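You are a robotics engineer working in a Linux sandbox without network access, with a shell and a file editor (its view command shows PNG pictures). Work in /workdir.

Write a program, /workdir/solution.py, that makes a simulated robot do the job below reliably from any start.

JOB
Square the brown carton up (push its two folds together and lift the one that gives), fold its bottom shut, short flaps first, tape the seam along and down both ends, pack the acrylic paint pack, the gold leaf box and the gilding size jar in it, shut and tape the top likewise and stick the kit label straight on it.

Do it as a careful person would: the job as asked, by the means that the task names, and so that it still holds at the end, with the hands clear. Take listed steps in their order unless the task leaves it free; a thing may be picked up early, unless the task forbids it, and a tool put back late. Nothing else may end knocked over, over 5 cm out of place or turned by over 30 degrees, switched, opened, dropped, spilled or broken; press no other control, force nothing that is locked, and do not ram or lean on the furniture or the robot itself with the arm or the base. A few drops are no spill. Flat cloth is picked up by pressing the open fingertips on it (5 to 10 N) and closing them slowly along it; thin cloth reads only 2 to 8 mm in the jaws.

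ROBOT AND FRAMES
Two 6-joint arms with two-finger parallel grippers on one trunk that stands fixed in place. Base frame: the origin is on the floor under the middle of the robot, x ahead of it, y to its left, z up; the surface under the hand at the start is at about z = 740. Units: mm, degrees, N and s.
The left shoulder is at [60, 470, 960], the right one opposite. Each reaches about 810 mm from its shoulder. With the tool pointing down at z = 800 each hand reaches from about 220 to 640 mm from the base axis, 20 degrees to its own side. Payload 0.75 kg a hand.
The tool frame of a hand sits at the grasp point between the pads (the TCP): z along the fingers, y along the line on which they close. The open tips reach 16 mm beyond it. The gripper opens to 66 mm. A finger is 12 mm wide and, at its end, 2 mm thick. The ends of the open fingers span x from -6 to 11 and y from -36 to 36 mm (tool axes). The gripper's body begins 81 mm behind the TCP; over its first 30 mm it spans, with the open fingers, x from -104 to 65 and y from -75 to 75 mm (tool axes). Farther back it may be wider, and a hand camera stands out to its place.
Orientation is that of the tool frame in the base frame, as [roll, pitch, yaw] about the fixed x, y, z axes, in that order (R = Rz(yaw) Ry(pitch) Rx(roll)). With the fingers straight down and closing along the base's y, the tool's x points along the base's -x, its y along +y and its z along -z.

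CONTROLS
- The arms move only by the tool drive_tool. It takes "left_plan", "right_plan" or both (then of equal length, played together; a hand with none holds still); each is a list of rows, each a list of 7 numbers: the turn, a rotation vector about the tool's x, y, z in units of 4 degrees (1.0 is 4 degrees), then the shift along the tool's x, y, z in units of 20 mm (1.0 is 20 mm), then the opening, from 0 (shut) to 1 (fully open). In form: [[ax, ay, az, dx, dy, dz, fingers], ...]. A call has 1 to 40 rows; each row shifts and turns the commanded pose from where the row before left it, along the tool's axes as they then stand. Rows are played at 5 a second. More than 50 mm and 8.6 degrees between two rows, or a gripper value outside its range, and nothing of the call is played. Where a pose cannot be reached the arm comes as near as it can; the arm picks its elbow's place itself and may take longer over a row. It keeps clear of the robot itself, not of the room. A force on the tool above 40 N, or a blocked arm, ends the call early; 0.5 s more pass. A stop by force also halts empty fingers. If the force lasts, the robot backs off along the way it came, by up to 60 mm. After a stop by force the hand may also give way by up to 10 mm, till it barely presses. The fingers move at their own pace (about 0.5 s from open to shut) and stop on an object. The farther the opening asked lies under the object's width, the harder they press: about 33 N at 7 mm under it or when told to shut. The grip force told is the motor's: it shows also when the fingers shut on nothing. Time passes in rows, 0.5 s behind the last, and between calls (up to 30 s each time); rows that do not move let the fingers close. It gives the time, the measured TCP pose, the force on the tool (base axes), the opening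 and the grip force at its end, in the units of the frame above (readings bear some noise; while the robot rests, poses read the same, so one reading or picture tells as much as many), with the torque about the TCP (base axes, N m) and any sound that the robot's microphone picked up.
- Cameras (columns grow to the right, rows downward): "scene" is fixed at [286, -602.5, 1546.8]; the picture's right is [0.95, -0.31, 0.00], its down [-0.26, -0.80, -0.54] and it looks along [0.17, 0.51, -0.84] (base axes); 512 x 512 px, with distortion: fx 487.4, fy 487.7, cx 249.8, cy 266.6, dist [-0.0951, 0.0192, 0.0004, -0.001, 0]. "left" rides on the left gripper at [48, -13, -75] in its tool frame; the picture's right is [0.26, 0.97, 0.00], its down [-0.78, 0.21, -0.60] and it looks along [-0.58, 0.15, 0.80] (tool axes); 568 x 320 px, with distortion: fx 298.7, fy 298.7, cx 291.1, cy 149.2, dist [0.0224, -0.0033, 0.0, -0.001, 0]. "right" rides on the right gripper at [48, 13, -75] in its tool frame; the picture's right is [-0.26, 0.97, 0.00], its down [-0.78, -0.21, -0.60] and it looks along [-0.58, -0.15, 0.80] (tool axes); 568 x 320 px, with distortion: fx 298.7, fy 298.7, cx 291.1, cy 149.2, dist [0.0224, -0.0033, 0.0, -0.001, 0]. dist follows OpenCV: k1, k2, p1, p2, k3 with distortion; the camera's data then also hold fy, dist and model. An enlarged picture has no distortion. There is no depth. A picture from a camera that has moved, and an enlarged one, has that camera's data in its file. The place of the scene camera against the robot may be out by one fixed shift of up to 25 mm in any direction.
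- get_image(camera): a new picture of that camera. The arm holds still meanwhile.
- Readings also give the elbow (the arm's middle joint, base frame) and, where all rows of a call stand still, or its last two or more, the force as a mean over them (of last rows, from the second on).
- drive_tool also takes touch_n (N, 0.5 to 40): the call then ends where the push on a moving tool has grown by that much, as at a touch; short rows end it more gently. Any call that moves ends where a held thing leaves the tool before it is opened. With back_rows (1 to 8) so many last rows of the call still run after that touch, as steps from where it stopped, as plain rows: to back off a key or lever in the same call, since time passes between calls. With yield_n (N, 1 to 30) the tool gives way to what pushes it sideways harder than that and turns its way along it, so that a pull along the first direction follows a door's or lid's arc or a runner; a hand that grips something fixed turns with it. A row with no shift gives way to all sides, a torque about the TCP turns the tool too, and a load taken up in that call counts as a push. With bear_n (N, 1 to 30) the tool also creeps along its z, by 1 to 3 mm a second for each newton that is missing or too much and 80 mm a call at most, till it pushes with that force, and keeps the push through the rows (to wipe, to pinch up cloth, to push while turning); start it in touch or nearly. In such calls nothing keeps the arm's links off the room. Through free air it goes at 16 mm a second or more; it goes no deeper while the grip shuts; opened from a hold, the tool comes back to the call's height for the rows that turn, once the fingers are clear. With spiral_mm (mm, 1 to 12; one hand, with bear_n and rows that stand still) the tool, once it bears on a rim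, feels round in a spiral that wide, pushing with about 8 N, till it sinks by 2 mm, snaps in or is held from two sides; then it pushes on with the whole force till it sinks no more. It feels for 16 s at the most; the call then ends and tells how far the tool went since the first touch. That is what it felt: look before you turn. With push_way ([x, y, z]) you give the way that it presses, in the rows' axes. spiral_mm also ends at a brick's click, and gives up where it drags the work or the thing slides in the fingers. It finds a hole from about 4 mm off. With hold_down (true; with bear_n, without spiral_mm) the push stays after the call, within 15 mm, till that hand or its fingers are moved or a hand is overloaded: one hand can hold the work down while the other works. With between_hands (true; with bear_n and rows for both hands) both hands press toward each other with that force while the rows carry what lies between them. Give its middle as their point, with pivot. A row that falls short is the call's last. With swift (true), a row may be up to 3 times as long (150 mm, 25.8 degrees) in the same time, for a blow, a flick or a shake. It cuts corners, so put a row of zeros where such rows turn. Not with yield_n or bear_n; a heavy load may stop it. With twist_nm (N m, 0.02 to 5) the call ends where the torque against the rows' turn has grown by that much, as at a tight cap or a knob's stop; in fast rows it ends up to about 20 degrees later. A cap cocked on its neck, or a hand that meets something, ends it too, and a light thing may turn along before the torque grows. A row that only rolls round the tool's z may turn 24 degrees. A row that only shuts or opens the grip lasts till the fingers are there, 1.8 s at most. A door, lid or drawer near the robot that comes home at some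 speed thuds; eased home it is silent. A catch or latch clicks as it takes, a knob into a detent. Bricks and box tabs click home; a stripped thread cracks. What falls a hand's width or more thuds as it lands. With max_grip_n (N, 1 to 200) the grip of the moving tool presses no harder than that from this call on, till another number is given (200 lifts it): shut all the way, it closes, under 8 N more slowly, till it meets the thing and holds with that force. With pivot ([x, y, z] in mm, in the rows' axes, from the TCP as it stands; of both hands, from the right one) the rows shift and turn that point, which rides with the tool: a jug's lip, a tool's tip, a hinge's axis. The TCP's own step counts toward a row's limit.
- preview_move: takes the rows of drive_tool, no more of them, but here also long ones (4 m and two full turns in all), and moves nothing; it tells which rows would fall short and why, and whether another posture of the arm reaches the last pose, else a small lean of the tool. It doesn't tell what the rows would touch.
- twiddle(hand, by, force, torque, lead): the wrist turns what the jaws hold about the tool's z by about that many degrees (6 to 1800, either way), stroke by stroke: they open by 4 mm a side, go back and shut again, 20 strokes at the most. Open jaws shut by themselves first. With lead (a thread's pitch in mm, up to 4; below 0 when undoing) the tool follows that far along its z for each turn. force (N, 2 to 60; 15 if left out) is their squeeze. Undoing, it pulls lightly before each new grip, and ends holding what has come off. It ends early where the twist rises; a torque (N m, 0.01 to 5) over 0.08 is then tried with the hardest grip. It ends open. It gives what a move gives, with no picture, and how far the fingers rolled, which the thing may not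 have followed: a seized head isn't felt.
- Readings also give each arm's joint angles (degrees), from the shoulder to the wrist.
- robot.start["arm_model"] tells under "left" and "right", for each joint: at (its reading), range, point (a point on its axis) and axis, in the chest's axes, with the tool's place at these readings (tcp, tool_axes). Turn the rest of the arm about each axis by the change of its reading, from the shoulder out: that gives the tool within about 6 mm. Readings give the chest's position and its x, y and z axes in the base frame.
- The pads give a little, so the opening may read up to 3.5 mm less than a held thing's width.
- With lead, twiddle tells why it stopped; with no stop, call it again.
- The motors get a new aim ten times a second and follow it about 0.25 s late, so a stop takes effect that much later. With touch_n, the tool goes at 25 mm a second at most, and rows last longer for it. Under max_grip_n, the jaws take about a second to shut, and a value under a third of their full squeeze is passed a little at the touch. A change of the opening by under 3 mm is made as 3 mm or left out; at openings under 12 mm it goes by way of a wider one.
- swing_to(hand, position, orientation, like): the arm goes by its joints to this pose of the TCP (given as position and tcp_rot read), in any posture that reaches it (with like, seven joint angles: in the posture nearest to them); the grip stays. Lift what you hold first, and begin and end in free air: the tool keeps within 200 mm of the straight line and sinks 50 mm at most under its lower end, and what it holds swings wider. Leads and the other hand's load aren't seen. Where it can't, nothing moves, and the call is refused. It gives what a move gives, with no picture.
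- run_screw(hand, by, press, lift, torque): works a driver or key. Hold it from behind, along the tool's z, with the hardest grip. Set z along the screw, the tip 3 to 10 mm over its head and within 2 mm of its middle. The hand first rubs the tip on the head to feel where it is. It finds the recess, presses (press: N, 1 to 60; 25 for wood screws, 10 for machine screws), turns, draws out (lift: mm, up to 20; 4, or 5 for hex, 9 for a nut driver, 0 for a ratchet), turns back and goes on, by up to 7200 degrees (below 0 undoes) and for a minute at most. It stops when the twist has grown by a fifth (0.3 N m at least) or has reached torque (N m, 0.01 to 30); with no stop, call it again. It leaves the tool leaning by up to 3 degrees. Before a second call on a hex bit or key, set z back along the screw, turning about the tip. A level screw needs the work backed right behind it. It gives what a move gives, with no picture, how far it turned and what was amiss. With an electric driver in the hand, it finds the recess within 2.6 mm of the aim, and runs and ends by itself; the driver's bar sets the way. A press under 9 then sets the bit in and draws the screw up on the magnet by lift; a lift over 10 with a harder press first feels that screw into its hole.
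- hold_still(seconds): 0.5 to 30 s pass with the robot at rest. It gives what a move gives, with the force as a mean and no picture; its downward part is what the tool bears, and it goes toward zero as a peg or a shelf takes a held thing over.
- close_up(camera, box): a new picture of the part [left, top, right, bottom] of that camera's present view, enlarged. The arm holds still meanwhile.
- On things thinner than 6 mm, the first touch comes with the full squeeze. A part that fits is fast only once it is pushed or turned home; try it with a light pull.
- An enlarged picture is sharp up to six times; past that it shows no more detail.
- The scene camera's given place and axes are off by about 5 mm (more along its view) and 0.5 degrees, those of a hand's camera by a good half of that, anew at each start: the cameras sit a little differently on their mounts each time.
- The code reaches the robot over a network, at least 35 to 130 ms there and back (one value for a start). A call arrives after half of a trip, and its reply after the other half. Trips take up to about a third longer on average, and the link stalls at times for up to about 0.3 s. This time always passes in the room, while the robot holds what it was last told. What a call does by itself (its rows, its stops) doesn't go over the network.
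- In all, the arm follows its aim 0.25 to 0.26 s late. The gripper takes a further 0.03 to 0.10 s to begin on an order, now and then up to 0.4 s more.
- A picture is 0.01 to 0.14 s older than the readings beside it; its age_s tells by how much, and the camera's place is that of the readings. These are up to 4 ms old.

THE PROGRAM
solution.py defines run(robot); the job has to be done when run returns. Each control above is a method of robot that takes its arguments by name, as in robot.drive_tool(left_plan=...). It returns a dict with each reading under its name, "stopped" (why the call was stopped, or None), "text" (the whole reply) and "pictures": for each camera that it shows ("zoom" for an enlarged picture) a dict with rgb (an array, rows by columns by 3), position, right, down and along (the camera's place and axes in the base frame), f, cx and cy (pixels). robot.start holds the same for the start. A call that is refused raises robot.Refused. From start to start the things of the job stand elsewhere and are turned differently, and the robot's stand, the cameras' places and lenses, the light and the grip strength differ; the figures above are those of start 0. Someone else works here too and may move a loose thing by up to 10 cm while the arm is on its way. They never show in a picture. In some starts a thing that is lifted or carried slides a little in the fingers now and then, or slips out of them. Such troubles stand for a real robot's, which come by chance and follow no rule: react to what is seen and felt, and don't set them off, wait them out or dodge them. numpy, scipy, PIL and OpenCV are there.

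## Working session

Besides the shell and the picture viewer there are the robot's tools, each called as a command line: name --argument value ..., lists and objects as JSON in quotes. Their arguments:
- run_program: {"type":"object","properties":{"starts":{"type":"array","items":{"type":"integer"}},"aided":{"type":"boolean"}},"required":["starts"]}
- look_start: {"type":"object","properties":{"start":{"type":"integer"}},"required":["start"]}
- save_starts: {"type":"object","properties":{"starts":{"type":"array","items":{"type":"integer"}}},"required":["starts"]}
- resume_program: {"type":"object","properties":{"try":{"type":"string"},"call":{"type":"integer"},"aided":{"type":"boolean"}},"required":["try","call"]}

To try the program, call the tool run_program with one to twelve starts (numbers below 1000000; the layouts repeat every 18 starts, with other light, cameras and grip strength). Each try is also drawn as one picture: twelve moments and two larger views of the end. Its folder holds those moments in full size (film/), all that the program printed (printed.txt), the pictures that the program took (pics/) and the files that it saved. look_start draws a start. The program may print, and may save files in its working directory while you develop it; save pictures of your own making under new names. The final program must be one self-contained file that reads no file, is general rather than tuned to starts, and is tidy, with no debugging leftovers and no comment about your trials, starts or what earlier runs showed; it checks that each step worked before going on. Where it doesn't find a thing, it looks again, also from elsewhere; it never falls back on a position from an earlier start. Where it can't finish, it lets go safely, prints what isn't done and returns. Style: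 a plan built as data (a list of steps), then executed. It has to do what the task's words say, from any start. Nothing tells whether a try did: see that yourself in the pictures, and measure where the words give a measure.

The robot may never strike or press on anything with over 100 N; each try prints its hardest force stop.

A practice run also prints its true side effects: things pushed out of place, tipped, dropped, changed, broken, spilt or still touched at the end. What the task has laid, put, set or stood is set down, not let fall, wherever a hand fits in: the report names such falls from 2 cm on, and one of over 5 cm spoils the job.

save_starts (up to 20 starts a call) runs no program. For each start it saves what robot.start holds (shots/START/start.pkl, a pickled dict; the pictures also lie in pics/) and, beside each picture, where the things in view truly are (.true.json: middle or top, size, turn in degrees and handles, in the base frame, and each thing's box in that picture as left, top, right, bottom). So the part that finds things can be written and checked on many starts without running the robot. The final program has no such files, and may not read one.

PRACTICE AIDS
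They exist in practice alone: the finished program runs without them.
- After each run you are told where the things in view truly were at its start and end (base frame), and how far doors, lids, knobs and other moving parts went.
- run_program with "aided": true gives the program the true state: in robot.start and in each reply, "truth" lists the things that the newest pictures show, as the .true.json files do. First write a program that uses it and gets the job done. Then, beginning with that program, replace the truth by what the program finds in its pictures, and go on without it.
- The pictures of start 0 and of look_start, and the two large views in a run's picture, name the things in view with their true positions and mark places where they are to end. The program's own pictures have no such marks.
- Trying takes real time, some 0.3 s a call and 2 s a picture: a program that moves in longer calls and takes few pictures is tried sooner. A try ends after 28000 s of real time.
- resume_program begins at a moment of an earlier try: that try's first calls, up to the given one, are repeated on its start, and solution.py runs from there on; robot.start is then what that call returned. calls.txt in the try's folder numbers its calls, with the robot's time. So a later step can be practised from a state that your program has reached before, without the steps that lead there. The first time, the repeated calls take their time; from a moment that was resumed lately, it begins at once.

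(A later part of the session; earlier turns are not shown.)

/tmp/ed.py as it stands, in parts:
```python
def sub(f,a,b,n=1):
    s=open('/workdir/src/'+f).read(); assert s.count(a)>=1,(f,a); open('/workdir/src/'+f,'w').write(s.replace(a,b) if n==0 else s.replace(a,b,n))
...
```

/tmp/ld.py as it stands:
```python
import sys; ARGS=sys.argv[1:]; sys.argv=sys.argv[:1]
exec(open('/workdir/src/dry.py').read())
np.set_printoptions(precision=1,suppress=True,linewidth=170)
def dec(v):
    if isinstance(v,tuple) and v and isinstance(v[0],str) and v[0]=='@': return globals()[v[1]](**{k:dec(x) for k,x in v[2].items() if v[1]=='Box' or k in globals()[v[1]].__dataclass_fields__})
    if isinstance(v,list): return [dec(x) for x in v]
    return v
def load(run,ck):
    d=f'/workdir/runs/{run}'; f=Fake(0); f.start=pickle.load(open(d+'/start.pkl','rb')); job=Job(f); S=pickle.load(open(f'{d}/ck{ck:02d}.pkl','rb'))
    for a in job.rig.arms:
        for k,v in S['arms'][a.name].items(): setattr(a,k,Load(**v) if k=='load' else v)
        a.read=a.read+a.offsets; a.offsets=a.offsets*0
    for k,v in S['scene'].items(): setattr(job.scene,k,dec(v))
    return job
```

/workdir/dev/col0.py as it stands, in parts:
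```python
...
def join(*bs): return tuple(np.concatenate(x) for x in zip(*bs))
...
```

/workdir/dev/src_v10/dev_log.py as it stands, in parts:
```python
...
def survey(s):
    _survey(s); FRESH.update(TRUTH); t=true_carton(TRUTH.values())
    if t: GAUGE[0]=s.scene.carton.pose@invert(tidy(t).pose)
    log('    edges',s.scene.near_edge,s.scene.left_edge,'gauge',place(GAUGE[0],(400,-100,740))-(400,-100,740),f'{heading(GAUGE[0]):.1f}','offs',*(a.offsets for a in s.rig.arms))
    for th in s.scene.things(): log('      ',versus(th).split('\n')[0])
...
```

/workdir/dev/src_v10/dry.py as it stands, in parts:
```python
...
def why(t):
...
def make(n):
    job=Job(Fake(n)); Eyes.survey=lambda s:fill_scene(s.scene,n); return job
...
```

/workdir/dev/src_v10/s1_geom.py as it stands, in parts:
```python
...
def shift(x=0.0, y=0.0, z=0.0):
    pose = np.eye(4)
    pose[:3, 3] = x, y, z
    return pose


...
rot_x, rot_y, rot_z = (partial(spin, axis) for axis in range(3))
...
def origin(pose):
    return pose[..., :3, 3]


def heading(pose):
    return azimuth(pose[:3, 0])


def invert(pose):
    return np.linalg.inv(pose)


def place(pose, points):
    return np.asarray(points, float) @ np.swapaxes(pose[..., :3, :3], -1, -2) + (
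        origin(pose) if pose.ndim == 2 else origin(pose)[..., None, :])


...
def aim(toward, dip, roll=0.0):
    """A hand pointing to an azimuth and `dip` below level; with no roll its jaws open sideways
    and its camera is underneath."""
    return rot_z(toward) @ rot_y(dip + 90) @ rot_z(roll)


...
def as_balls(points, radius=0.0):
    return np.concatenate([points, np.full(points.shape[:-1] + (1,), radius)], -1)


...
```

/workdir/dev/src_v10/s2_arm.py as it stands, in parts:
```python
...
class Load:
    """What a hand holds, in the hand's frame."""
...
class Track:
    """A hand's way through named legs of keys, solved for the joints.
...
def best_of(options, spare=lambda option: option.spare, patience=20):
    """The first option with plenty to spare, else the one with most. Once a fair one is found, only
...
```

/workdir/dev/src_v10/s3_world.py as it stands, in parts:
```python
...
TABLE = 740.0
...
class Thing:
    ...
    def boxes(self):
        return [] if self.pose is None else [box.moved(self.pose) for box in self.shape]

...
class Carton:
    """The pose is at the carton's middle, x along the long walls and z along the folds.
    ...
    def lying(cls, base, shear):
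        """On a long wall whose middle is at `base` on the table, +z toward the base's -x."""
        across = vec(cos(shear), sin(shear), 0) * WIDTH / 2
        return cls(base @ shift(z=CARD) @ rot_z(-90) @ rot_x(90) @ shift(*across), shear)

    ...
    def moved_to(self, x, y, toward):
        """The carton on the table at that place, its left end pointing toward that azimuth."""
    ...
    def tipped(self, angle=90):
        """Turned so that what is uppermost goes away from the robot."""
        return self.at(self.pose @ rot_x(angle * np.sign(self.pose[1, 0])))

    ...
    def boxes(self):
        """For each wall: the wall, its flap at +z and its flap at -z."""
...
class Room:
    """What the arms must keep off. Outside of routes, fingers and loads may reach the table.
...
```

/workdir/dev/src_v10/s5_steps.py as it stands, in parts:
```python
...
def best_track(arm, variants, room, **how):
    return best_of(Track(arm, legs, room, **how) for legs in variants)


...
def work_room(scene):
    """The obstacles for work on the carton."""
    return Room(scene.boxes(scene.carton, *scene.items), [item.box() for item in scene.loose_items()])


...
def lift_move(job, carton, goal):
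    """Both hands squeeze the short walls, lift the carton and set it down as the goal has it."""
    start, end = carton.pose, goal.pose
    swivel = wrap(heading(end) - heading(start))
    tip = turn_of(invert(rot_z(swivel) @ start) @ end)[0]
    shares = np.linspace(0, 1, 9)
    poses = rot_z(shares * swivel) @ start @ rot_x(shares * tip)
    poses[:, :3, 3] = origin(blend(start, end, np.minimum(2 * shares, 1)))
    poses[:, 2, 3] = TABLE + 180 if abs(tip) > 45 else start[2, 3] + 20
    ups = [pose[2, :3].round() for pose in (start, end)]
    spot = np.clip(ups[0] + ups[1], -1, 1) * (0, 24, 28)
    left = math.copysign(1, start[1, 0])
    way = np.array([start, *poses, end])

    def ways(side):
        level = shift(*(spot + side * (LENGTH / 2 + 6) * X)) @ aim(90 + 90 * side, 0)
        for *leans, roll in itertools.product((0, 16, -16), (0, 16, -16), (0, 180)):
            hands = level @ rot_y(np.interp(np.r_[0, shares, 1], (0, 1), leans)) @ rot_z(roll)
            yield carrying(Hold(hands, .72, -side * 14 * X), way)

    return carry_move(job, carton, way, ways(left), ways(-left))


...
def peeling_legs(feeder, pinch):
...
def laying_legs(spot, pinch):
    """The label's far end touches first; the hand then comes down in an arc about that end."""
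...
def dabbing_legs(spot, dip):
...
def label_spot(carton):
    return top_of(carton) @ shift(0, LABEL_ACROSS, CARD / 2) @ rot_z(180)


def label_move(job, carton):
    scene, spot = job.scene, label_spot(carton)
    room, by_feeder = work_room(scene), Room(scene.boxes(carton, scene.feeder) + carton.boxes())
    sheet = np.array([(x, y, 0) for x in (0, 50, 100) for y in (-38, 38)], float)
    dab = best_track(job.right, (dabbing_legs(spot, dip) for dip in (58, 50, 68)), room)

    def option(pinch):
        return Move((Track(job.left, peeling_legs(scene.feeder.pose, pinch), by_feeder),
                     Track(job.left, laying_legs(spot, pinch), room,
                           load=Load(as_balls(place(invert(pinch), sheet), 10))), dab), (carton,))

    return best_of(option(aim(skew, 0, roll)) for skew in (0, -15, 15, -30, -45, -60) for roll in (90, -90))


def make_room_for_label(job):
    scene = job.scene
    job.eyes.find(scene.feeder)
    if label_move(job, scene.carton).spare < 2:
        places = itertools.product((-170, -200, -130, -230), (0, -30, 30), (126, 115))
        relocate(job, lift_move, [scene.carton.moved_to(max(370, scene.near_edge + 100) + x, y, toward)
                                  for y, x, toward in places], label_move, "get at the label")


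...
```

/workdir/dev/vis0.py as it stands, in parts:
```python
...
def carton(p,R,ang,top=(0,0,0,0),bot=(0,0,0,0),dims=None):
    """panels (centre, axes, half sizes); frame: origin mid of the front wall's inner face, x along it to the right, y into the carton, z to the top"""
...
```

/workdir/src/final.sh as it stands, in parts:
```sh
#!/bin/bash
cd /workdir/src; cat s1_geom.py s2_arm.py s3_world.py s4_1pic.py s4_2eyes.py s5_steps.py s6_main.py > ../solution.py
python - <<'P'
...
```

View /workdir/runs/111_start1017/film.png

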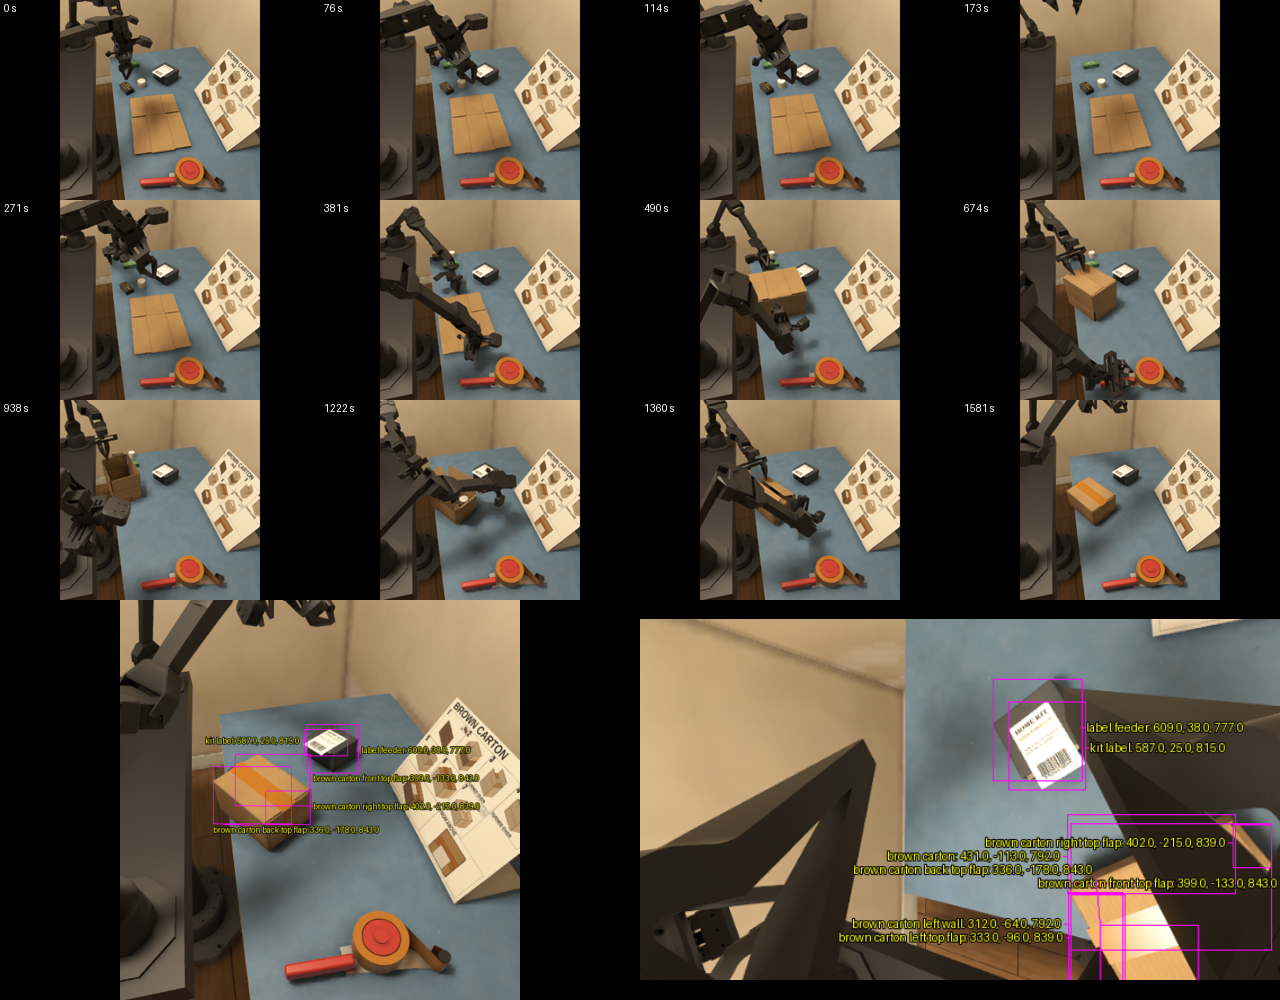

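```bash
cd /workdir/src; export OMP_NUM_THREADS=1 OPENBLAS_NUM_THREADS=1; grep -n "FEEDER\|LABEL" s3_world.py; sed -n 1,40p dry.py | cut -c1-200; cat > /tmp/t3.py <<'E'
exec(open('/tmp/ld.py').read())
job=load('110_start135',21); sc=job.scene
print('feeder',origin(sc.feeder.pose),heading(sc.feeder.pose),'carton',origin(sc.carton.pose),heading(sc.carton.pose),sc.near_edge)
def parts(carton):
    spot=label_spot(carton); room, by_feeder = work_room(sc), Room(sc.boxes(carton, sc.feeder) + carton.boxes())
    sheet = np.array([(x, y, 0) for x in (0, 50, 100) for y in (-38, 38)], float)
    out=[]
    for skew in (15,0,-15,-30,-45,-60):
        for roll in (90,-90):
            pinch=aim(skew,0,roll)
            a=Track(job.left, peeling_legs(sc.feeder.pose, pinch), by_feeder); a0=Track(job.left, peeling_legs(sc.feeder.pose, pinch), Room([]))
            b=Track(job.left, laying_legs(spot, pinch), room, load=Load(as_balls(place(invert(pinch), sheet), 10)))
            out.append(f'{skew}/{roll}: {a.spare:.1f}({a0.spare:.1f}) {b.spare:.1f}')
    print('  ',' | '.join(out), 'dab',best_track(job.right, (dabbing_legs(spot, dip) for dip in (58, 50, 68)), room).spare)
parts(sc.carton)
for y,x,t in ((-170,0,126),(-200,0,126),(-230,0,126),(-230,0,115),(-200,-30,115)):
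    c=sc.carton.moved_to(370+x,y,t); print(x,y,t,'lift',lift_move(job,sc.carton,c).spare); parts(c)
E
python /tmp/t3.py; W=170 /tmp/st.sh 110_start135 '21|22' | head -20
```

```text
17:LABEL_LENGTH, LABEL_WIDTH, LABEL_EDGE, FEEDER_HEIGHT = 114.0, 76.0, -83.0, 75.0
18:LABEL = Box(shift(), vec(LABEL_LENGTH / 2, LABEL_WIDTH / 2, .2), "white")
19:FEEDER = [LABEL.moved(shift(LABEL_EDGE + LABEL_LENGTH / 2, 0, FEEDER_HEIGHT)),
20:          box_between((-59, -60, 0), (59, 60, FEEDER_HEIGHT - .5))]
242:        self.feeder = Thing("label feeder", FEEDER, turns=60)
"""planning dry run: python dry.py layouts [-v]"""
import sys
for f in('s1_geom','s2_arm','s3_world','s4_1pic','s4_2eyes','s5_steps','s6_main','dev_common'): exec(compile(open(f'/workdir/src/{f}.py').read(),f,'exec'))
V='-v' in sys.argv; THR=12 if V else 5.5
class Fake:
    class Refused(Exception): pass
    def __init__(s,n): s.start=pickle.load(open(f'/workdir/shots/{n}/start.pkl','rb'))
ROWS=[0]; NEAR_ARMS=[99,'']; STEP=['']
def drive(self,rows,**o):
    n=len(next(iter(rows.values()))); ROWS[0]+=n+3
    B=[a.balls(rows[a][:,:6],rows[a][:,6]) if a in rows else a.body()[None] for a in self.arms]
    g=ball_gaps(*B).min()
    if g<NEAR_ARMS[0]: NEAR_ARMS[:]=g,STEP[0]+'/'+LEG[0]
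    if g<8: LOG.append(f'ARMS {STEP[0][:12]}/{LEG[0]} {g:.0f}')
    for a,r in rows.items():
        if np.abs(r[0,:6]-a.row[:6]).max()>36: print('   !! jump',STEP[0],a.name,a.row[:6],r[0,:6])
        a.row=r[-1].copy(); a.read=a.row[:6].copy(); a.width=max(a.row[6]*JAWS,0)
        if a.row[6]==0: a.width=3
tape_shows=item_shows=lambda *a:True; label_skew=lambda j:0
LEG=['']; _pl=Rig.play
def _play(s,*l,**o): LEG[0]=l[0].name+l[0].arm.name[0]; _pl(s,*l,**o); LEG[0]+='+'
Rig.play=_play
_req=require
def require(c,m):
    if 'slipped off' not in m and 'have missed the' not in m: _req(c,m)
Eyes.in_hand=lambda s,t,a,g:Sighting(t.at(a.pose@invert(g)),Fit(0,99,99,0))
def _sw(s,arm,j): arm.row=np.r_[j,arm.row[6],0,0,0]; arm.read=j.copy(); LOG.append('X'+arm.name[0]) if V else 0; LOG.append('LOADFLIP '+STEP[0]) if len(arm.load.balls) else 0; return True
Rig.swing=_sw
Grasp.holds=True; Rig.drive=drive; Rig.wait=lambda s,t:None
for k in('find','confirm','update'): setattr(Eyes,k,lambda s,*a,**k:True)
_T=Track.__init__
def _init(s,arm,legs,room,*a,**k): s.room=room; _T(s,arm,legs,room,*a,**k)
Track.__init__=_init
def why(t):
    if t.rows is None: return t.arm.name[0]+':reach'
    Q=t.rows[:,:6]; js=joint_spare(Q)
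    leg=lambda i:next(n for n,sp in t.spans.items() if i<sp[-1].stop)
    if js<=t.spare+.01:
        m=np.minimum(Q-JOINT_LOW-3,JOINT_HIGH-Q-3); m[:,2]=Q[:,2]-22; m[:,4]=np.minimum(m[:,4],np.abs(Q[:,4])-5); m[1:]=np.minimum(m[1:],35-np.abs(np.diff(Q,axis=0))); i,j=np.unravel_index(m.argmin(),
        return f'{t.arm.name[0]}:q{j+1}={Q[i,j]:.0f}@{leg(i)}'
feeder [613.2  29.5 740. ] 29.404006866928075 carton [ 367.  -161.1  792.2] 123.67703737175403 265.0
   15/90: -inf(-inf) 2.0 | 15/-90: -inf(-inf) 2.0 | 0/90: -inf(-inf) 7.7 | 0/-90: -inf(-inf) 7.7 | -15/90: -inf(-inf) 2.9 | -15/-90: -inf(-inf) 2.9 | -30/90: -7.8(4.7) 12.0 | -30/-90: -7.8(4.7) 12.0 | -45/90: -0.7(10.5) 12.0 | -45/-90: -0.7(10.5) 12.0 | -60/90: 2.6(3.1) 2.6 | -60/-90: 3.1(3.1) 2.6 dab 12.0
0 -170 126 lift -14.566451553313186
   15/90: -inf(-inf) 1.1 | 15/-90: -inf(-inf) 1.1 | 0/90: -inf(-inf) 10.7 | 0/-90: -inf(-inf) 10.7 | -15/90: -inf(-inf) -0.1 | -15/-90: -inf(-inf) -0.1 | -30/90: -2.0(4.7) 12.0 | -30/-90: -2.0(4.7) 12.0 | -45/90: 0.7(10.5) 12.0 | -45/-90: 0.7(10.5) 12.0 | -60/90: 3.1(3.1) 1.8 | -60/-90: 3.1(3.1) 1.8 dab 12.0
0 -200 126 lift -14.566451553313527
   15/90: -inf(-inf) 1.1 | 15/-90: -inf(-inf) 1.1 | 0/90: -inf(-inf) 12.0 | 0/-90: -inf(-inf) 12.0 | -15/90: -inf(-inf) -1.6 | -15/-90: -inf(-inf) -1.6 | -30/90: 3.3(4.7) 12.0 | -30/-90: 3.3(4.7) 12.0 | -45/90: 10.5(10.5) 8.9 | -45/-90: 10.5(10.5) 8.9 | -60/90: 3.1(3.1) -inf | -60/-90: 3.1(3.1) -inf dab 12.0
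0 -230 126 lift -14.5664515533133
   15/90: -inf(-inf) -inf | 15/-90: -inf(-inf) -inf | 0/90: -inf(-inf) 11.1 | 0/-90: -inf(-inf) 11.1 | -15/90: -inf(-inf) -2.9 | -15/-90: -inf(-inf) -3.7 | -30/90: 4.7(4.7) 10.4 | -30/-90: 4.7(4.7) 10.4 | -45/90: 10.5(10.5) -0.9 | -45/-90: 10.5(10.5) -0.9 | -60/90: 3.1(3.1) -inf | -60/-90: 3.1(3.1) -inf dab 12.0
0 -230 115 lift -6.163446591762977
   15/90: -inf(-inf) 10.9 | 15/-90: -inf(-inf) 10.9 | 0/90: -inf(-inf) -0.7 | 0/-90: -inf(-inf) -0.7 | -15/90: -inf(-inf) 10.9 | -15/-90: -inf(-inf) 10.9 | -30/90: 4.7(4.7) 5.6 | -30/-90: 4.7(4.7) 5.6 | -45/90: 10.5(10.5) -inf | -45/-90: 10.5(10.5) -inf | -60/90: 3.1(3.1) -inf | -60/-90: 3.1(3.1) -inf dab 12.0
-30 -200 115 lift -2.14702306944406
   15/90: -inf(-inf) 0.4 | 15/-90: -inf(-inf) 0.4 | 0/90: -inf(-inf) 1.0 | 0/-90: -inf(-inf) 1.0 | -15/90: -inf(-inf) 9.6 | -15/-90: -inf(-inf) 9.6 | -30/90: 4.7(4.7) 12.0 | -30/-90: 4.7(4.7) 12.0 | -45/90: 10.5(10.5) 6.4 | -45/-90: 10.5(10.5) 6.4 | -60/90: 3.1(3.1) -inf | -60/-90: 3.1(3.1) -inf dab 12.0
== 21 make room for the label (call 785, t 1632)
 785 find None [163/173 d0.7 n1 p3] label feeder [585.9 17.6] 30 err [-1.7 2.1] -0.4
 792 find None [90/97 d0.9 n1 p1] up [368.3 -161.4 792.2] az 122.7 tilt 0 sh 93 fl [90 90 90 90] [90 90 90 90]
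== 22 stick the label on (call 793, t 1641)
 798 confirm False [68/68 d0.9 n1 p1] label feeder [587.4 14.4] 30 err [-0.2 -1.1] -0.2
 799 find None [68/68 d0.9 n1 p1] label feeder [587.4 14.4] 30 err [-0.2 -1.1] -0.3
 812 peel l [583 11 943] e[1.5 0.5 -2.3] r0.4 F[1 -1 -5] w0.0
 817 lay l [326 -152 902] e[6.1 -8.4 49.1] r3.9 F[2 -1 26] w0.0
 824 press r [365 -213 853] e[0.4 0.2 4] r0.4 F[-1 -2 19] w40.2
 827 dab r [320 -144 903] e[0.6 -1.3 -1.1] r0.4 F[0 -1 -5] w39.8
 827 find None [104/133 d0.7 n6 p3] up [369.5 -160.5 792.2] az 123.4 tilt 0 sh 93 fl [90 90 90 90] [90 90 90 90]
 830 label_skew -0.985071554146632 (4 calls)
```

```bash
cd /workdir/src; export OMP_NUM_THREADS=1 OPENBLAS_NUM_THREADS=1; sed -n 40,90p dry.py | cut -c1-220; cat /tmp/dall.sh; cat > /tmp/t3.py <<'E'
exec(open('/tmp/ld.py').read())
job=load('110_start135',21); sc=job.scene
for y,x,t in ((-200,0,126),(-200,0,120),(-200,-30,115)):
    c=sc.carton.moved_to(370+x,y,t); m=lift_move(job,sc.carton,c); print(x,y,t,'lift',m.spare,m.limit,[(round(k.spare,1),why(k)) for k in m.tracks])
E
python /tmp/t3.py; grep -h -A6 "^== 21" /workdir/runs/1[01]*/log.txt | grep -c "take"
```

```text
        return f'{t.arm.name[0]}:q{j+1}={Q[i,j]:.0f}@{leg(i)}'
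    B=t.balls(); i=t.room.gaps(B).argmin(); b=B[i,FIRST_FOREARM_BALL:]; D=np.array([x.distance(b[:,:3])-b[:,3] for x in t.room.boxes]); k,j=np.unravel_index(D.argmin(),D.shape)
    if D.min()-3>t.spare+.01: return f'{t.arm.name[0]}:table@{leg(i)}'
    return f'{t.arm.name[0]}:box{origin(t.room.boxes[k].pose).round().astype(int)}ball{j}@{leg(i)}'
_f=feasible; LOG=[]
def feasible(o,what,least=0):
    if o is not None and (V or o.spare<THR):
        m=f'{STEP[0][:11]}/{what[:6]}: {o.spare:.0f}'+''.join(' '+why(t) for t in getattr(o,'tracks',[o]) if t.spare<THR)+(f' lim {o.limit:.0f}' if getattr(o,'limit',99)<THR else '')
        if m not in LOG and not (m.startswith('pack') and o.spare>2.5 and not V): LOG.append(m)
    return _f(o,what,least)
_sa=set_aside
def set_aside(job,items,moves): LOG.append('ASIDE@'+STEP[0][:9]); _sa(job,items,moves)
def make(n):
    job=Job(Fake(n)); Eyes.survey=lambda s:fill_scene(s.scene,n); return job
def dry(n,upto=99):
    job=make(n); t0=time.time(); ROWS[0]=0; NEAR_ARMS[:]=99,''; LOG.clear(); places=[]
    for st in PLAN[:upto]:
        STEP[0]=st.name; t=time.time()
        try: st.do(job); require(st.check(job),'check')
        except Trouble as e: print(n,'FAIL',st.name,e,LOG); return job
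        c=job.scene.carton
        if 'ready' in st.name: places.append((*origin(c.base if c.shear<45 else c.pose)[:2].round().astype(int).tolist(),round(heading(c.pose))))
        if V: print(f'{st.name:30s} {time.time()-t:.1f}s',show(c),LOG); LOG.clear()
    print(n,f'ok {time.time()-t0:.0f}s sim {ROWS[0]/5:.0f}s arms {NEAR_ARMS[0]:.0f} ({NEAR_ARMS[1]})',places,LOG); return job
if __name__=='__main__' and len(sys.argv)>1:
    for n in (range(18) if sys.argv[1]=='all' else map(int,sys.argv[1].split(','))): dry(n)
cd /workdir/src; export OMP_NUM_THREADS=1 OPENBLAS_NUM_THREADS=1
(timeout ${T:-560} python -u dry.py ${1:-0,1,2,3,4,5,6,7,8} > /tmp/d1.txt 2>&1 &  timeout ${T:-560} python -u dry.py ${2:-9,10,11,12,13,14,15,16,17} > /tmp/d2.txt 2>&1; wait); cat /tmp/d1.txt /tmp/d2.txt
0 -200 126 lift -14.566451553313527 12.0 [(np.float64(-14.6), 'l:box[-32   0 768]ball14@leave')]
0 -200 120 lift -14.566451553313186 12.0 [(np.float64(-14.6), 'l:box[-32   0 768]ball14@near')]
-30 -200 115 lift -2.14702306944406 12.0 [(np.float64(-2.1), 'l:q4=-174@leave')]
0
```

```bash
cd /workdir/src; export OMP_NUM_THREADS=1 OPENBLAS_NUM_THREADS=1; python - <<'E'
exec(open('/tmp/ed.py').read())
sub('s5_steps.py','''        for *leans, roll in itertools.product((0, 16, -16), (0, 16, -16), (0, 180)):
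''','''        for leans, roll in itertools.product(slants, (0, 180)):
''')
sub('s5_steps.py','''    way = np.array([start, *poses, end])

    def ways(side):''','''    way = np.array([start, *poses, end])
    slants = [*itertools.product((0, 16, -16), repeat=2), *[(35, 35), (-35, -35)] * int(abs(tip) < 45)]

    def ways(side):''')
sub('s5_steps.py','''    return best_of(option(aim(skew, 0, roll)) for skew in (0, -15, 15, -30, -45, -60) for roll in (90, -90))''',
'''    return best_of(option(aim(skew, 0, roll)) for skew in (0, -15, 15, -30, -38, -45, -52, -60) for roll in (90, -90))''')
E
python /tmp/t3.py; cat > /tmp/t4.py <<'E'
exec(open('/tmp/ld.py').read())
for n in range(18):
    job=make(n); job.eyes.survey(); sc=job.scene
    for it in sc.items: it.pose=None
    c0=Carton.lying(shift(400,-100,TABLE),90).tipped(); c0=Carton(shift(0,0,792.2)@rot_z(90),90.,np.full((2,4),90.))
    out=[]
    for dx,y,t in ((0,-145,124),(0,-130,120),(15,-130,128),(0,-160,120),(15,-145,124)):
        sc.carton=c0.moved_to(max(370,sc.near_edge+62)+dx,y,t); s=label_move(job,sc.carton).spare; r=''
        if s<3 or not out:
            places = itertools.product((-170, -200, -130, -230), (0, -30, 30), (126, 115))
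            def option(goal):
                p=label_move(job,goal)
                return (min(p.spare,lift_move(job,sc.carton,goal).spare) if p.spare>0 else p.spare),goal
            b=best_of((option(sc.carton.moved_to(max(370, sc.near_edge + 100) + x, y, toward)) for y,x,toward in places),lambda p:p[0]); r=f'->{b[0]:.0f}{origin(b[1].pose)[:2].round()}{heading(b[1].pose):.0f}'
        out.append(f'{s:.1f}{r}')
    print(n,origin(sc.feeder.pose)[:2].round(),round(heading(sc.feeder.pose)),' | '.join(out),flush=True)
E
timeout 560 python /tmp/t4.py
```

```text
0 -200 126 lift 8.607032933133869 12.0 [(np.float64(8.6), 'l:box[-32   0 768]ball21@leave'), (12.0, 'r:table@near')]
0 -200 120 lift 4.403762140896333 12.0 [(np.float64(4.4), 'l:q5=-9@move'), (12.0, 'r:table@take')]
-30 -200 115 lift 4.093411147125863 12.0 [(np.float64(4.1), 'l:q5=-9@move'), (12.0, 'r:table@take')]
0 [564. 109.] -12 12.0->10[ 370. -130.]115 | 12.0 | 12.0 | 12.0 | 12.0
1 [671.  64.] -14 12.0->10[ 390. -130.]126 | 12.0 | 12.0 | 12.0 | 12.0
2 [495. 126.] -14 12.0->10[ 370. -130.]115 | 12.0 | 12.0 | 12.0 | 12.0
3 [559. 110.] 2 12.0->10[ 370. -130.]115 | 12.0 | 12.0 | 12.0 | 12.0
4 [581.  90.] 0 12.0->11[ 380. -130.]126 | 12.0 | 12.0 | 12.0 | 12.0
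5 [627. 153.] -6 12.0->10[ 370. -130.]115 | 12.0 | 12.0 | 12.0 | 12.0
6 [581. 140.] 0 12.0->11[ 375. -130.]126 | 12.0 | 12.0 | 12.0 | 12.0
7 [609. 192.] 23 10.6->11[ 387. -130.]126 | 10.6 | 10.2 | 9.6 | 10.3
8 [581. 140.] 0 12.0->10[ 370. -130.]115 | 12.0 | 12.0 | 12.0 | 12.0
9 [609.  38.] 31 0.5->7[ 395. -200.]126 | -11.3->5[ 395. -200.]126 | -10.0->8[ 395. -200.]126 | 0.3->5[ 395. -200.]126 | -1.3->7[ 395. -200.]126
10 [591. 180.] 0 12.0->11[ 393. -130.]126 | 12.0 | 12.0 | 12.0 | 12.0
11 [570. -12.] 1 12.0->11[ 340. -130.]115 | 10.4 | 11.9 | 7.6 | 10.3
12 [581.  40.] 0 12.0->10[ 395. -130.]126 | 12.0 | 12.0 | 11.0 | 11.0
13 [531.  90.] 0 12.0->10[ 370. -130.]115 | 12.0 | 12.0 | 12.0 | 12.0
14 [605. -45.] -4 11.3->10[ 357. -130.]115 | 7.6 | 9.1 | 8.6 | 10.3
15 [581.  40.] 0 12.0->11[ 377. -130.]126 | 12.0 | 12.0 | 11.0 | 11.0
16 [598. 143.] 18 10.2->10[ 397. -130.]126 | 10.2 | 10.2 | 9.2 | 10.2
17 [561. 139.] -10 12.0->10[ 370. -130.]115 | 12.0 | 12.0 | 12.0 | 12.0
```

```bash
cd /workdir; python - <<'E'
exec(open('/tmp/ed.py').read())
sub('s5_steps.py','label_move(job, scene.carton).spare < 2:','label_move(job, scene.carton).spare < 4:')
E
cat runs/111_start1011/printed.txt; grep -n -v "drive_tool$\|get_image$\|close_up$\|hold_still$" runs/111_start1011/calls.txt | head; ls runs/111_start1011/pics | wc -l; ls runs/111_start1011/pics | sed -n '1,6p;400,410p'; cat src/build.sh; cat src/dev_log.py | cut -c1-210 | head -100
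```

```text
Setback at 'pack the gold leaf box': a move was stopped: stopped in row 4 (left hand): the force on the tool passed its limit at 48 N (the readings are from after the stop); the commanded pose is now the measured one
1:1 0.9 s swing_to
2:2 1.7 s swing_to
140:140 383.1 s swing_to
167:167 424.1 s swing_to
193:193 479.2 s swing_to
214:214 513.1 s swing_to
241:241 584.0 s swing_to
272:272 626.8 s swing_to
377:377 834.8 s swing_to
401:401 872.8 s swing_to
656
000_left.json
000_left.png
000_right.json
000_right.png
000_scene.json
000_scene.png
553_zoom.png
554_left.json
554_left.png
560_zoom.json
560_zoom.png
561_left.json
561_left.png
565_zoom.json
565_zoom.png
568_left.json
568_left.png
#!/bin/bash
# build.sh 'json cfg' extra files...
cd /workdir/src; echo "$1" > cfg.json; shift
cat s1_geom.py s2_arm.py s3_world.py s4_*.py s5_*.py s6_main.py dev_common.py dev_log.py "$@" > ../solution.py
python -m py_compile ../solution.py
python - <<'P'
import json,pickle
c=json.load(open('cfg.json'))
if c.get('from'): print('resume',c['from'],pickle.load(open(f"/workdir/runs/{c['from']}/ck{c['first']:02d}.pkl",'rb'))['n'])
P


# ---- logging and checkpoints
import re
CFG = json.load(open('/workdir/src/cfg.json'))
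STRENGTH={}; T0=time.time(); LOGF = open('log.txt','w'); NCALL=[0]; LAST={}; TRUTH={}
def log(*a): LOGF.write(' '.join(map(str,a))+'\n'); LOGF.flush()
_call=Rig.call
def call(self,control,**k):
    if NCALL[0]==CFG.get('calls'): NCALL[0]+=1; raise Enough()
    NCALL[0]+=1; r=_call(self,control,**k); LAST.update(r)
    for h in('left','right'): STRENGTH[h]=max(STRENGTH.get(h,0),r.get(h+'_grip_force',0))
    for t in r.get('truth') or []:
        if r.get('pictures'): TRUTH[t['name']]=FRESH[t['name']]=t
    for l in r['text'].split('\n'):
        if l.startswith('heard'): log('     ',l)
        elif control in('drive_tool','swing_to') and l.strip() and not re.match(r'(time|left|right|chest|truth|stops so)',l) and not r.get('stopped'): log('      TEXT',NCALL[0],l[:260])
    if r.get('stopped'): log('      STOP',r['stopped'])
    return r
Rig.call=call
def status(a):
    e=invert(a.target)@a.pose
    return f"{a.name[0]} {origin(a.pose).round().astype(int)} e{origin(a.pose)-origin(a.target)} r{np.linalg.norm(turn_of(e)):.1f} F{np.round(LAST.get(a.name+'_force',[0])).astype(int)} w{a.width:.1f}"+(f' q{a.
_play=Rig.play
def play(self,*legs,**o):
    if legs[0].name in CFG.get('split',[]) and len(legs[0].stretches)>CFG.get('chunk',1):
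        k=CFG.get('chunk',1)
        for i in range(0,len(legs[0].stretches),k):
            play(self,*(l._replace(stretches=l.stretches[i:i+k]) for l in legs),**o)
        return
    try: _play(self,*legs,**o)
    finally:
        if legs[0].name not in CFG.get('mute',['near','leave','in','shut','open','above','up']): log(f"  {NCALL[0]:4d} {legs[0].name:8s}",' | '.join(status(l.arm) for l in legs))
    if legs[0].name in CFG.get('snap',[]) : snap(self,legs[0].name)
Rig.play=play
def snap(rig,tag):
    if 'zoom' in CFG and tag not in('carton','items'): r=rig.call('close_up',camera='scene',box=CFG['zoom']); im=r['pictures']['zoom']
    else: r=rig.call('get_image',camera='scene'); im=r['pictures']['scene']
    cv2.imwrite(f'snap_{NCALL[0]:04d}_{tag}.jpg',im['rgb'][...,::-1])
    if r.get('truth'):
        c=true_carton(r['truth'])
        if rig.right.load.weight==GUN_WEIGHT: log('       gun',true_roller(r['truth']))
        log('       true',*([[t['centre'],t.get('yaw'),t.get('tilt')] for t in r['truth'] if t['name'] in CFG['watch']] if 'watch' in CFG else [show(c) if c else None]))
        for a in rig.arms:
            for t in r['truth']:
                if a.load.weight and t['name'] in CFG.get('watch',[]) and 'carton' not in t['name']: log('       in hand',place(invert(a.pose),place(GAUGE[0],t['centre'])))
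    for h in CFG.get('hands',[]): cv2.imwrite(f'snap_{NCALL[0]:04d}_{tag}_{h}.jpg',rig.call('get_image',camera=h)['pictures'][h]['rgb'][...,::-1])
    return r
_swing=Rig.swing
def swing(self,arm,j):
    if np.abs(arm.joints[:3]-j[:3]).max()>.1 and abs(abs(j[4])-BENT)>.01: log('      swing',arm.name,arm.joints,j)
    r=_swing(self,arm,j)
    if not r: log('      REFUSED',NCALL[0],arm.name,arm.joints.round(),j.round(),origin(arm.pose).round(),origin(arm.hand(j)).round(),ROUTE[0])
    return r
_tr=Rig.take_route
def take_route(s,arm,*a):
    r=_tr(s,arm,*a)
    if not r: log('      STUCK',NCALL[0],arm.name,arm.joints.round(),arm.row[:6].round(),ROUTE[0])
    return r
Rig.take_route=take_route
ROUTE=['']; _fr=find_route
def find_route(a,g,f): r=_fr(a,g,f); ROUTE[0]=' '.join(str(x.round().astype(int)) for x in r); return r
Rig.swing=swing
def enc(v):
    if isinstance(v,(Carton,Thing)): return ('@',type(v).__name__,{k:enc(x) for k,x in v.__dict__.items()})
    if isinstance(v,Box): return ('@','Box',v._asdict())
    if isinstance(v,list): return [enc(x) for x in v]
    return v
def dec(v):
    if isinstance(v,tuple) and v and isinstance(v[0],str) and v[0]=='@': return globals()[v[1]](**{k:dec(x) for k,x in v[2].items() if k!='spot'})
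    if isinstance(v,list): return [dec(x) for x in v]
    return v
def cameras(E): return [E.fixed,*E.hands.values()]
def state(job):
    arms={a.name:{k:(v.__dict__ if k=='load' else v) for k,v in a.__dict__.items()} for a in job.rig.arms}
    return dict(n=NCALL[0],arms=arms,scene={k:enc(v) for k,v in job.scene.__dict__.items()},cams=[(c.error,c.mount,c.table_tone) for c in cameras(job.eyes)],truth=TRUTH,gauge=GAUGE[0])
def save_state(job,name): pickle.dump(state(job),open(name,'wb'))
def load_state(job,name):
    S=pickle.load(open(name,'rb')); NCALL[0]=S['n']; TRUTH.update(S['truth']); GAUGE[0]=S['gauge']
    for a in job.rig.arms:
        for k,v in S['arms'][a.name].items(): setattr(a,k,Load(**v) if k=='load' else v)
        if 'trimmed_at' not in S['arms'][a.name]: a.trimmed_at=a.row[:6].copy()
    for k,v in S['scene'].items(): setattr(job.scene,k,dec(v))
    for a,b in zip(job.scene.items,Scene().items): a.across=b.across
    for c,v in zip(cameras(job.eyes),S['cams']): c.error,c.mount,c.table_tone=v
GAUGE=[np.eye(4)]; FRESH={}
def versus(thing):
    if thing.pose is None: return 'none'
    if isinstance(thing,Carton):
        t=true_carton(FRESH.values())
        if t is None: return show(thing)
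        t=t.at(GAUGE[0]@t.pose); return show(thing)+'\n             true '+show(t)
    n={'tape gun':'red tape gun','label feeder':'kit label'}.get(thing.name,thing.name); c=origin(thing.boxes()[0].pose if n=='kit label' else thing.pose); s=f'{thing.name} {c[:2]} {heading(thing.pose):.0f}'
    t=FRESH.get(n)
    if t and n!='leaflet': s+=f" err {(c-place(GAUGE[0],t['centre']))[:2]} {wrap(heading(thing.pose)-t['yaw']-90*(n=='kit label')-heading(GAUGE[0]),180) if thing.turns else 0:.1f}"
    return s
FITS=[]; SHOTS=[]
_P=Picture.__init__
def _pinit(s,camera,shot,body):
    _P(s,camera,shot,body); s.shot=shot; s.n=NCALL[0]; SHOTS[:]=[shot]
```

```bash
cd /workdir/src; ./build.sh '{"rec":1,"setbacks":7}'
```

```text
(no output)
```

run_program --starts '[1017,1011,1009,1022,1012,1015,1016,1018,1020,1025,1035,1053]' --aided true

```text
start 1017: the program ran to its end; ended at 1731 s after 861 calls; force stops 1, the hardest at 45 N; side effects: none; picture: runs/112_start1017/film.png
truly, at the start (base frame, mm): brown carton middle [480.0, -207.0, 742.0], turned -94.0 degrees; acrylic paint pack middle [413.0, 233.0, 754.0], turned 4.0 degrees; brown carton inside top [435.0, -204.0, 818.0], turned -94.0 degrees; gold leaf box middle [355.0, -13.0, 756.0], turned -67.0 degrees; gilding size jar middle [448.0, 4.0, 760.0], turned 25.0 degrees; kit label middle [587.0, 25.0, 815.0], turned -59.0 degrees; brown carton left bottom flap middle [397.0, -170.0, 748.0], turned to 0.0 degrees (shut 90.0, open 0.0); brown carton front bottom flap middle [391.0, -200.0, 742.0], turned to 0.0 degrees (shut 90.0, open 0.0); brown carton back bottom flap middle [380.0, -350.0, 751.0], turned to 0.0 degrees (shut 90.0, open 0.0); brown carton left wall middle [482.0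, -177.0, 748.0], turned to 2.0 degrees (shut 90.0, open 0.0); brown carton right bottom flap middle [381.0, -380.0, 744.0], turned to -0.0 degrees (shut 90.0, open 0.0); brown carton back wall middle [468.0, -356.0, 751.0], turned to 178.0 degrees (shut 90.0, open 0.0); brown carton right wall middle [466.0, -387.0, 744.0], turned to 2.0 degrees (shut 90.0, open 0.0); brown carton left top flap middle [567.0, -184.0, 748.0], turned to 0.0 degrees (shut 90.0, open 0.0); brown carton front top flap middle [568.0, -214.0, 742.0], turned to 0.0 degrees (shut 90.0, open 0.0); label feeder middle [609.0, 38.0, 777.0], turned -59.0 degrees
truly, at the end (base frame, mm): brown carton middle [441.0, -149.0, 792.0], turned -56.0 degrees; kit label middle [359.0, -216.0, 845.0], turned -144.0 degrees; brown carton right top flap middle [417.0, -252.0, 839.0], turned to 89.9 degrees (shut 90.0, open 0.0); brown carton back top flap middle [350.0, -219.0, 843.0], turned to 90.2 degrees (shut 90.0, open 0.0); brown carton right wall middle [440.0, -283.0, 792.0], turned to 87.5 degrees (shut 90.0, open 0.0); brown carton front top flap middle [410.0, -170.0, 843.0], turned to 90.2 degrees (shut 90.0, open 0.0); brown carton back wall middle [318.0, -241.0, 792.0], turned to 92.5 degrees (shut 90.0, open 0.0); brown carton left top flap middle [342.0, -137.0, 839.0], turned to 89.9 degrees (shut 90.0, open 0.0); red tape gun middle [497.0, -591.0, 769.0], turned -5.0 degrees
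truly, parts that move: brown carton left bottom flap turns from 90 (shut) to 0 (open) degrees: 0 at the start, 0 to 122.5 on the way, 89.7 at the end; brown carton front bottom flap turns from 90 (shut) to 0 (open) degrees: 0 at the start, -0.4 to 90.3 on the way, 90 at the end; brown carton back bottom flap turns from 90 (shut) to 0 (open) degrees: 0 at the start, -0.9 to 90.3 on the way, 90 at the end; brown carton left wall turns from 90 (shut) to 0 (open) degrees: 2 at the start, 2 to 133.2 on the way, 87.5 at the end; brown carton right bottom flap turns from 90 (shut) to 0 (open) degrees: -0 at the start, -0 to 127.1 on the way, 89.7 at the end; brown carton back wall turns from 90 (shut) to 0 (open) degrees: 178 at the start, 46.8 to 178 on the way, 92.5 at the end; brown carton right wall turns from 90 (shut) to 0 (open) degrees: 2 at the start, 2 to 133.2 on the way, 87.5 at the end; brown carton left top flap turns from 90 (shut) to 0 (open) degrees: 0 at the start, -60.9 to 120.2 on the way, 89.9 at the end
Setback at 'lay the flat carton ready': the hand does not get round the gilding size jar
Setback at 'make room for the label': a move was stopped: stopped in row 1 (left hand): the force on the tool passed its limit at 45 N (the readings are from after the stop); the commanded pose is now the measured one

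start 1011: the program ran to its end; ended at 1595 s after 757 calls; force stops 0; side effects: none; picture: runs/112_start1011/film.png
truly, at the start (base frame, mm): brown carton middle [368.0, -118.0, 742.0], turned -62.0 degrees; acrylic paint pack middle [390.0, 236.0, 754.0], turned -79.0 degrees; brown carton inside top [329.0, -139.0, 818.0], turned -62.0 degrees; gold leaf box middle [362.0, 87.0, 756.0], turned -61.0 degrees; gilding size jar middle [454.0, 45.0, 760.0], turned 97.0 degrees; kit label middle [533.0, 109.0, 815.0], turned -88.0 degrees; brown carton left bottom flap middle [279.0, -132.0, 748.0], turned to 0.0 degrees (shut 90.0, open 0.0); brown carton left wall middle [354.0, -92.0, 748.0], turned to 2.0 degrees (shut 90.0, open 0.0); brown carton front bottom flap middle [290.0, -160.0, 742.0], turned to 0.0 degrees (shut 90.0, open 0.0); brown carton left top flap middle [428.0, -51.0, 748.0], turned to 0.0 degrees (shut 90.0, open 0.0); brown carton front top flap middle [446.0, -76.0, 742.0], turned to 0.0 degrees (shut 90.0, open 0.0); brown carton back bottom flap middle [361.0, -292.0, 751.0], turned to 0.0 degrees (shut 90.0, open 0.0); brown carton back wall middle [439.0, -250.0, 751.0], turned to 178.0 degrees (shut 90.0, open 0.0); brown carton back top flap middle [517.0, -208.0, 751.0], turned to 0.0 degrees (shut 90.0, open 0.0); label feeder middle [559.0, 110.0, 777.0], turned -88.0 degrees; red tape gun middle [432.0, -470.0, 769.0], turned -12.0 degrees
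truly, at the end (base frame, mm): brown carton middle [432.0, -123.0, 792.0], turned -58.0 degrees; kit label middle [343.0, -182.0, 845.0], turned -147.0 degrees; brown carton right top flap middle [405.0, -226.0, 839.0], turned to 89.9 degrees (shut 90.0, open 0.0); brown carton back top flap middle [338.0, -190.0, 843.0], turned to 90.2 degrees (shut 90.0, open 0.0); brown carton right wall middle [426.0, -257.0, 792.0], turned to 87.5 degrees (shut 90.0, open 0.0); red tape gun middle [438.0, -481.0, 769.0], turned -19.0 degrees; brown carton front top flap middle [400.0, -144.0, 843.0], turned to 90.2 degrees (shut 90.0, open 0.0); brown carton back wall middle [306.0, -211.0, 792.0], turned to 92.5 degrees (shut 90.0, open 0.0); brown carton left top flap middle [333.0, -108.0, 839.0], turned to 89.9 degrees (shut 90.0, open 0.0)
truly, parts that move: brown carton left bottom flap turns from 90 (shut) to 0 (open) degrees: 0 at the start, 0 to 123.2 on the way, 89.7 at the end; brown carton left wall turns from 90 (shut) to 0 (open) degrees: 2 at the start, 2 to 134.2 on the way, 87.5 at the end; brown carton front bottom flap turns from 90 (shut) to 0 (open) degrees: 0 at the start, 0 to 90.3 on the way, 90 at the end; brown carton left top flap turns from 90 (shut) to 0 (open) degrees: 0 at the start, -62.5 to 123.7 on the way, 89.9 at the end; brown carton front top flap turns from 90 (shut) to 0 (open) degrees: 0 at the start, -63.3 to 90.3 on the way, 90.2 at the end; brown carton back bottom flap turns from 90 (shut) to 0 (open) degrees: 0 at the start, -1.9 to 90.3 on the way, 90 at the end; brown carton back wall turns from 90 (shut) to 0 (open) degrees: 178 at the start, 45.8 to 178 on the way, 92.5 at the end; brown carton back top flap turns from 90 (shut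) to 0 (open) degrees: 0 at the start, -67.1 to 90.3 on the way, 90.2 at the end

start 1009: the program ran to its end; ended at 1528 s after 732 calls; force stops 0; side effects: none; picture: runs/112_start1009/film.png
truly, at the start (base frame, mm): acrylic paint pack middle [425.0, 234.0, 754.0], turned 60.0 degrees; brown carton inside top [492.0, -138.0, 818.0], turned -95.0 degrees; gold leaf box middle [480.0, 83.0, 756.0], turned 150.0 degrees; gilding size jar middle [600.0, 207.0, 760.0], turned 169.0 degrees; kit label middle [646.0, 70.0, 815.0], turned -104.0 degrees; brown carton front bottom flap middle [448.0, -134.0, 742.0], turned to 0.0 degrees (shut 90.0, open 0.0); brown carton left bottom flap middle [455.0, -104.0, 748.0], turned to 0.0 degrees (shut 90.0, open 0.0); brown carton back bottom flap middle [434.0, -283.0, 751.0], turned to 0.0 degrees (shut 90.0, open 0.0); brown carton right bottom flap middle [435.0, -314.0, 744.0], turned to -0.0 degrees (shut 90.0, open 0.0); brown carton left wall middle [540.0, -112.0, 748.0], turned to 2.0 degrees (shut 90.0, open 0.0); brown carton back wall middle [522.0, -292.0, 751.0], turned to 178.0 degrees (shut 90.0, open 0.0); brown carton right wall middle [520.0, -322.0, 744.0], turned to 2.0 degrees (shut 90.0, open 0.0); brown carton left top flap middle [624.0, -120.0, 748.0], turned to 0.0 degrees (shut 90.0, open 0.0); brown carton front top flap middle [625.0, -151.0, 742.0], turned to 0.0 degrees (shut 90.0, open 0.0); brown carton back top flap middle [611.0, -300.0, 751.0], turned to 0.0 degrees (shut 90.0, open 0.0); brown carton right top flap middle [604.0, -330.0, 744.0], turned to -0.0 degrees (shut 90.0, open 0.0)
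truly, at the end (base frame, mm): brown carton middle [451.0, -126.0, 792.0], turned -59.0 degrees; kit label middle [361.0, -182.0, 845.0], turned -149.0 degrees; red tape gun middle [547.0, -506.0, 769.0], turned 36.0 degrees
truly, parts that move: brown carton front bottom flap turns from 90 (shut) to 0 (open) degrees: 0 at the start, 0 to 90.3 on the way, 90 at the end; brown carton left bottom flap turns from 90 (shut) to 0 (open) degrees: 0 at the start, 0 to 120.4 on the way, 89.7 at the end; brown carton back bottom flap turns from 90 (shut) to 0 (open) degrees: 0 at the start, -0.4 to 90.3 on the way, 90 at the end; brown carton right bottom flap turns from 90 (shut) to 0 (open) degrees: -0 at the start, -0 to 128.6 on the way, 89.7 at the end; brown carton left wall turns from 90 (shut) to 0 (open) degrees: 2 at the start, 2 to 132.7 on the way, 87.5 at the end; brown carton back wall turns from 90 (shut) to 0 (open) degrees: 178 at the start, 47.3 to 178 on the way, 92.5 at the end; brown carton right wall turns from 90 (shut) to 0 (open) degrees: 2 at the start, 2 to 132.7 on the way, 87.5 at the end; brown carton left top flap turns from 90 (shut) to 0 (open) degrees: 0 at the start, -60 to 119 on the way, 89.9 at the end

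start 1022: the program ran to its end; ended at 1577 s after 762 calls; force stops 0; side effects: none; picture: runs/112_start1022/film.png
truly, at the start (base frame, mm): brown carton middle [390.0, -251.0, 742.0], turned -95.0 degrees; acrylic paint pack middle [460.0, -21.0, 754.0], turned 67.0 degrees; brown carton inside top [345.0, -247.0, 818.0], turned -95.0 degrees; gold leaf box middle [324.0, 27.0, 756.0], turned 105.0 degrees; gilding size jar middle [377.0, 176.0, 760.0], turned -17.0 degrees; kit label middle [579.0, -43.0, 815.0], turned -94.0 degrees; brown carton left wall middle [392.0, -221.0, 748.0], turned to 2.0 degrees (shut 90.0, open 0.0); brown carton left bottom flap middle [308.0, -214.0, 748.0], turned to 0.0 degrees (shut 90.0, open 0.0); brown carton front bottom flap middle [301.0, -244.0, 742.0], turned to 0.0 degrees (shut 90.0, open 0.0); brown carton back wall middle [378.0, -400.0, 751.0], turned to 178.0 degrees (shut 90.0, open 0.0); brown carton back bottom flap middle [289.0, -393.0, 751.0], turned to 0.0 degrees (shut 90.0, open 0.0); brown carton left top flap middle [477.0, -227.0, 748.0], turned to 0.0 degrees (shut 90.0, open 0.0); brown carton front top flap middle [478.0, -258.0, 742.0], turned to 0.0 degrees (shut 90.0, open 0.0); brown carton right wall middle [376.0, -430.0, 744.0], turned to 2.0 degrees (shut 90.0, open 0.0); brown carton back top flap middle [467.0, -407.0, 751.0], turned to 0.0 degrees (shut 90.0, open 0.0); brown carton right bottom flap middle [291.0, -423.0, 744.0], turned to -0.0 degrees (shut 90.0, open 0.0)
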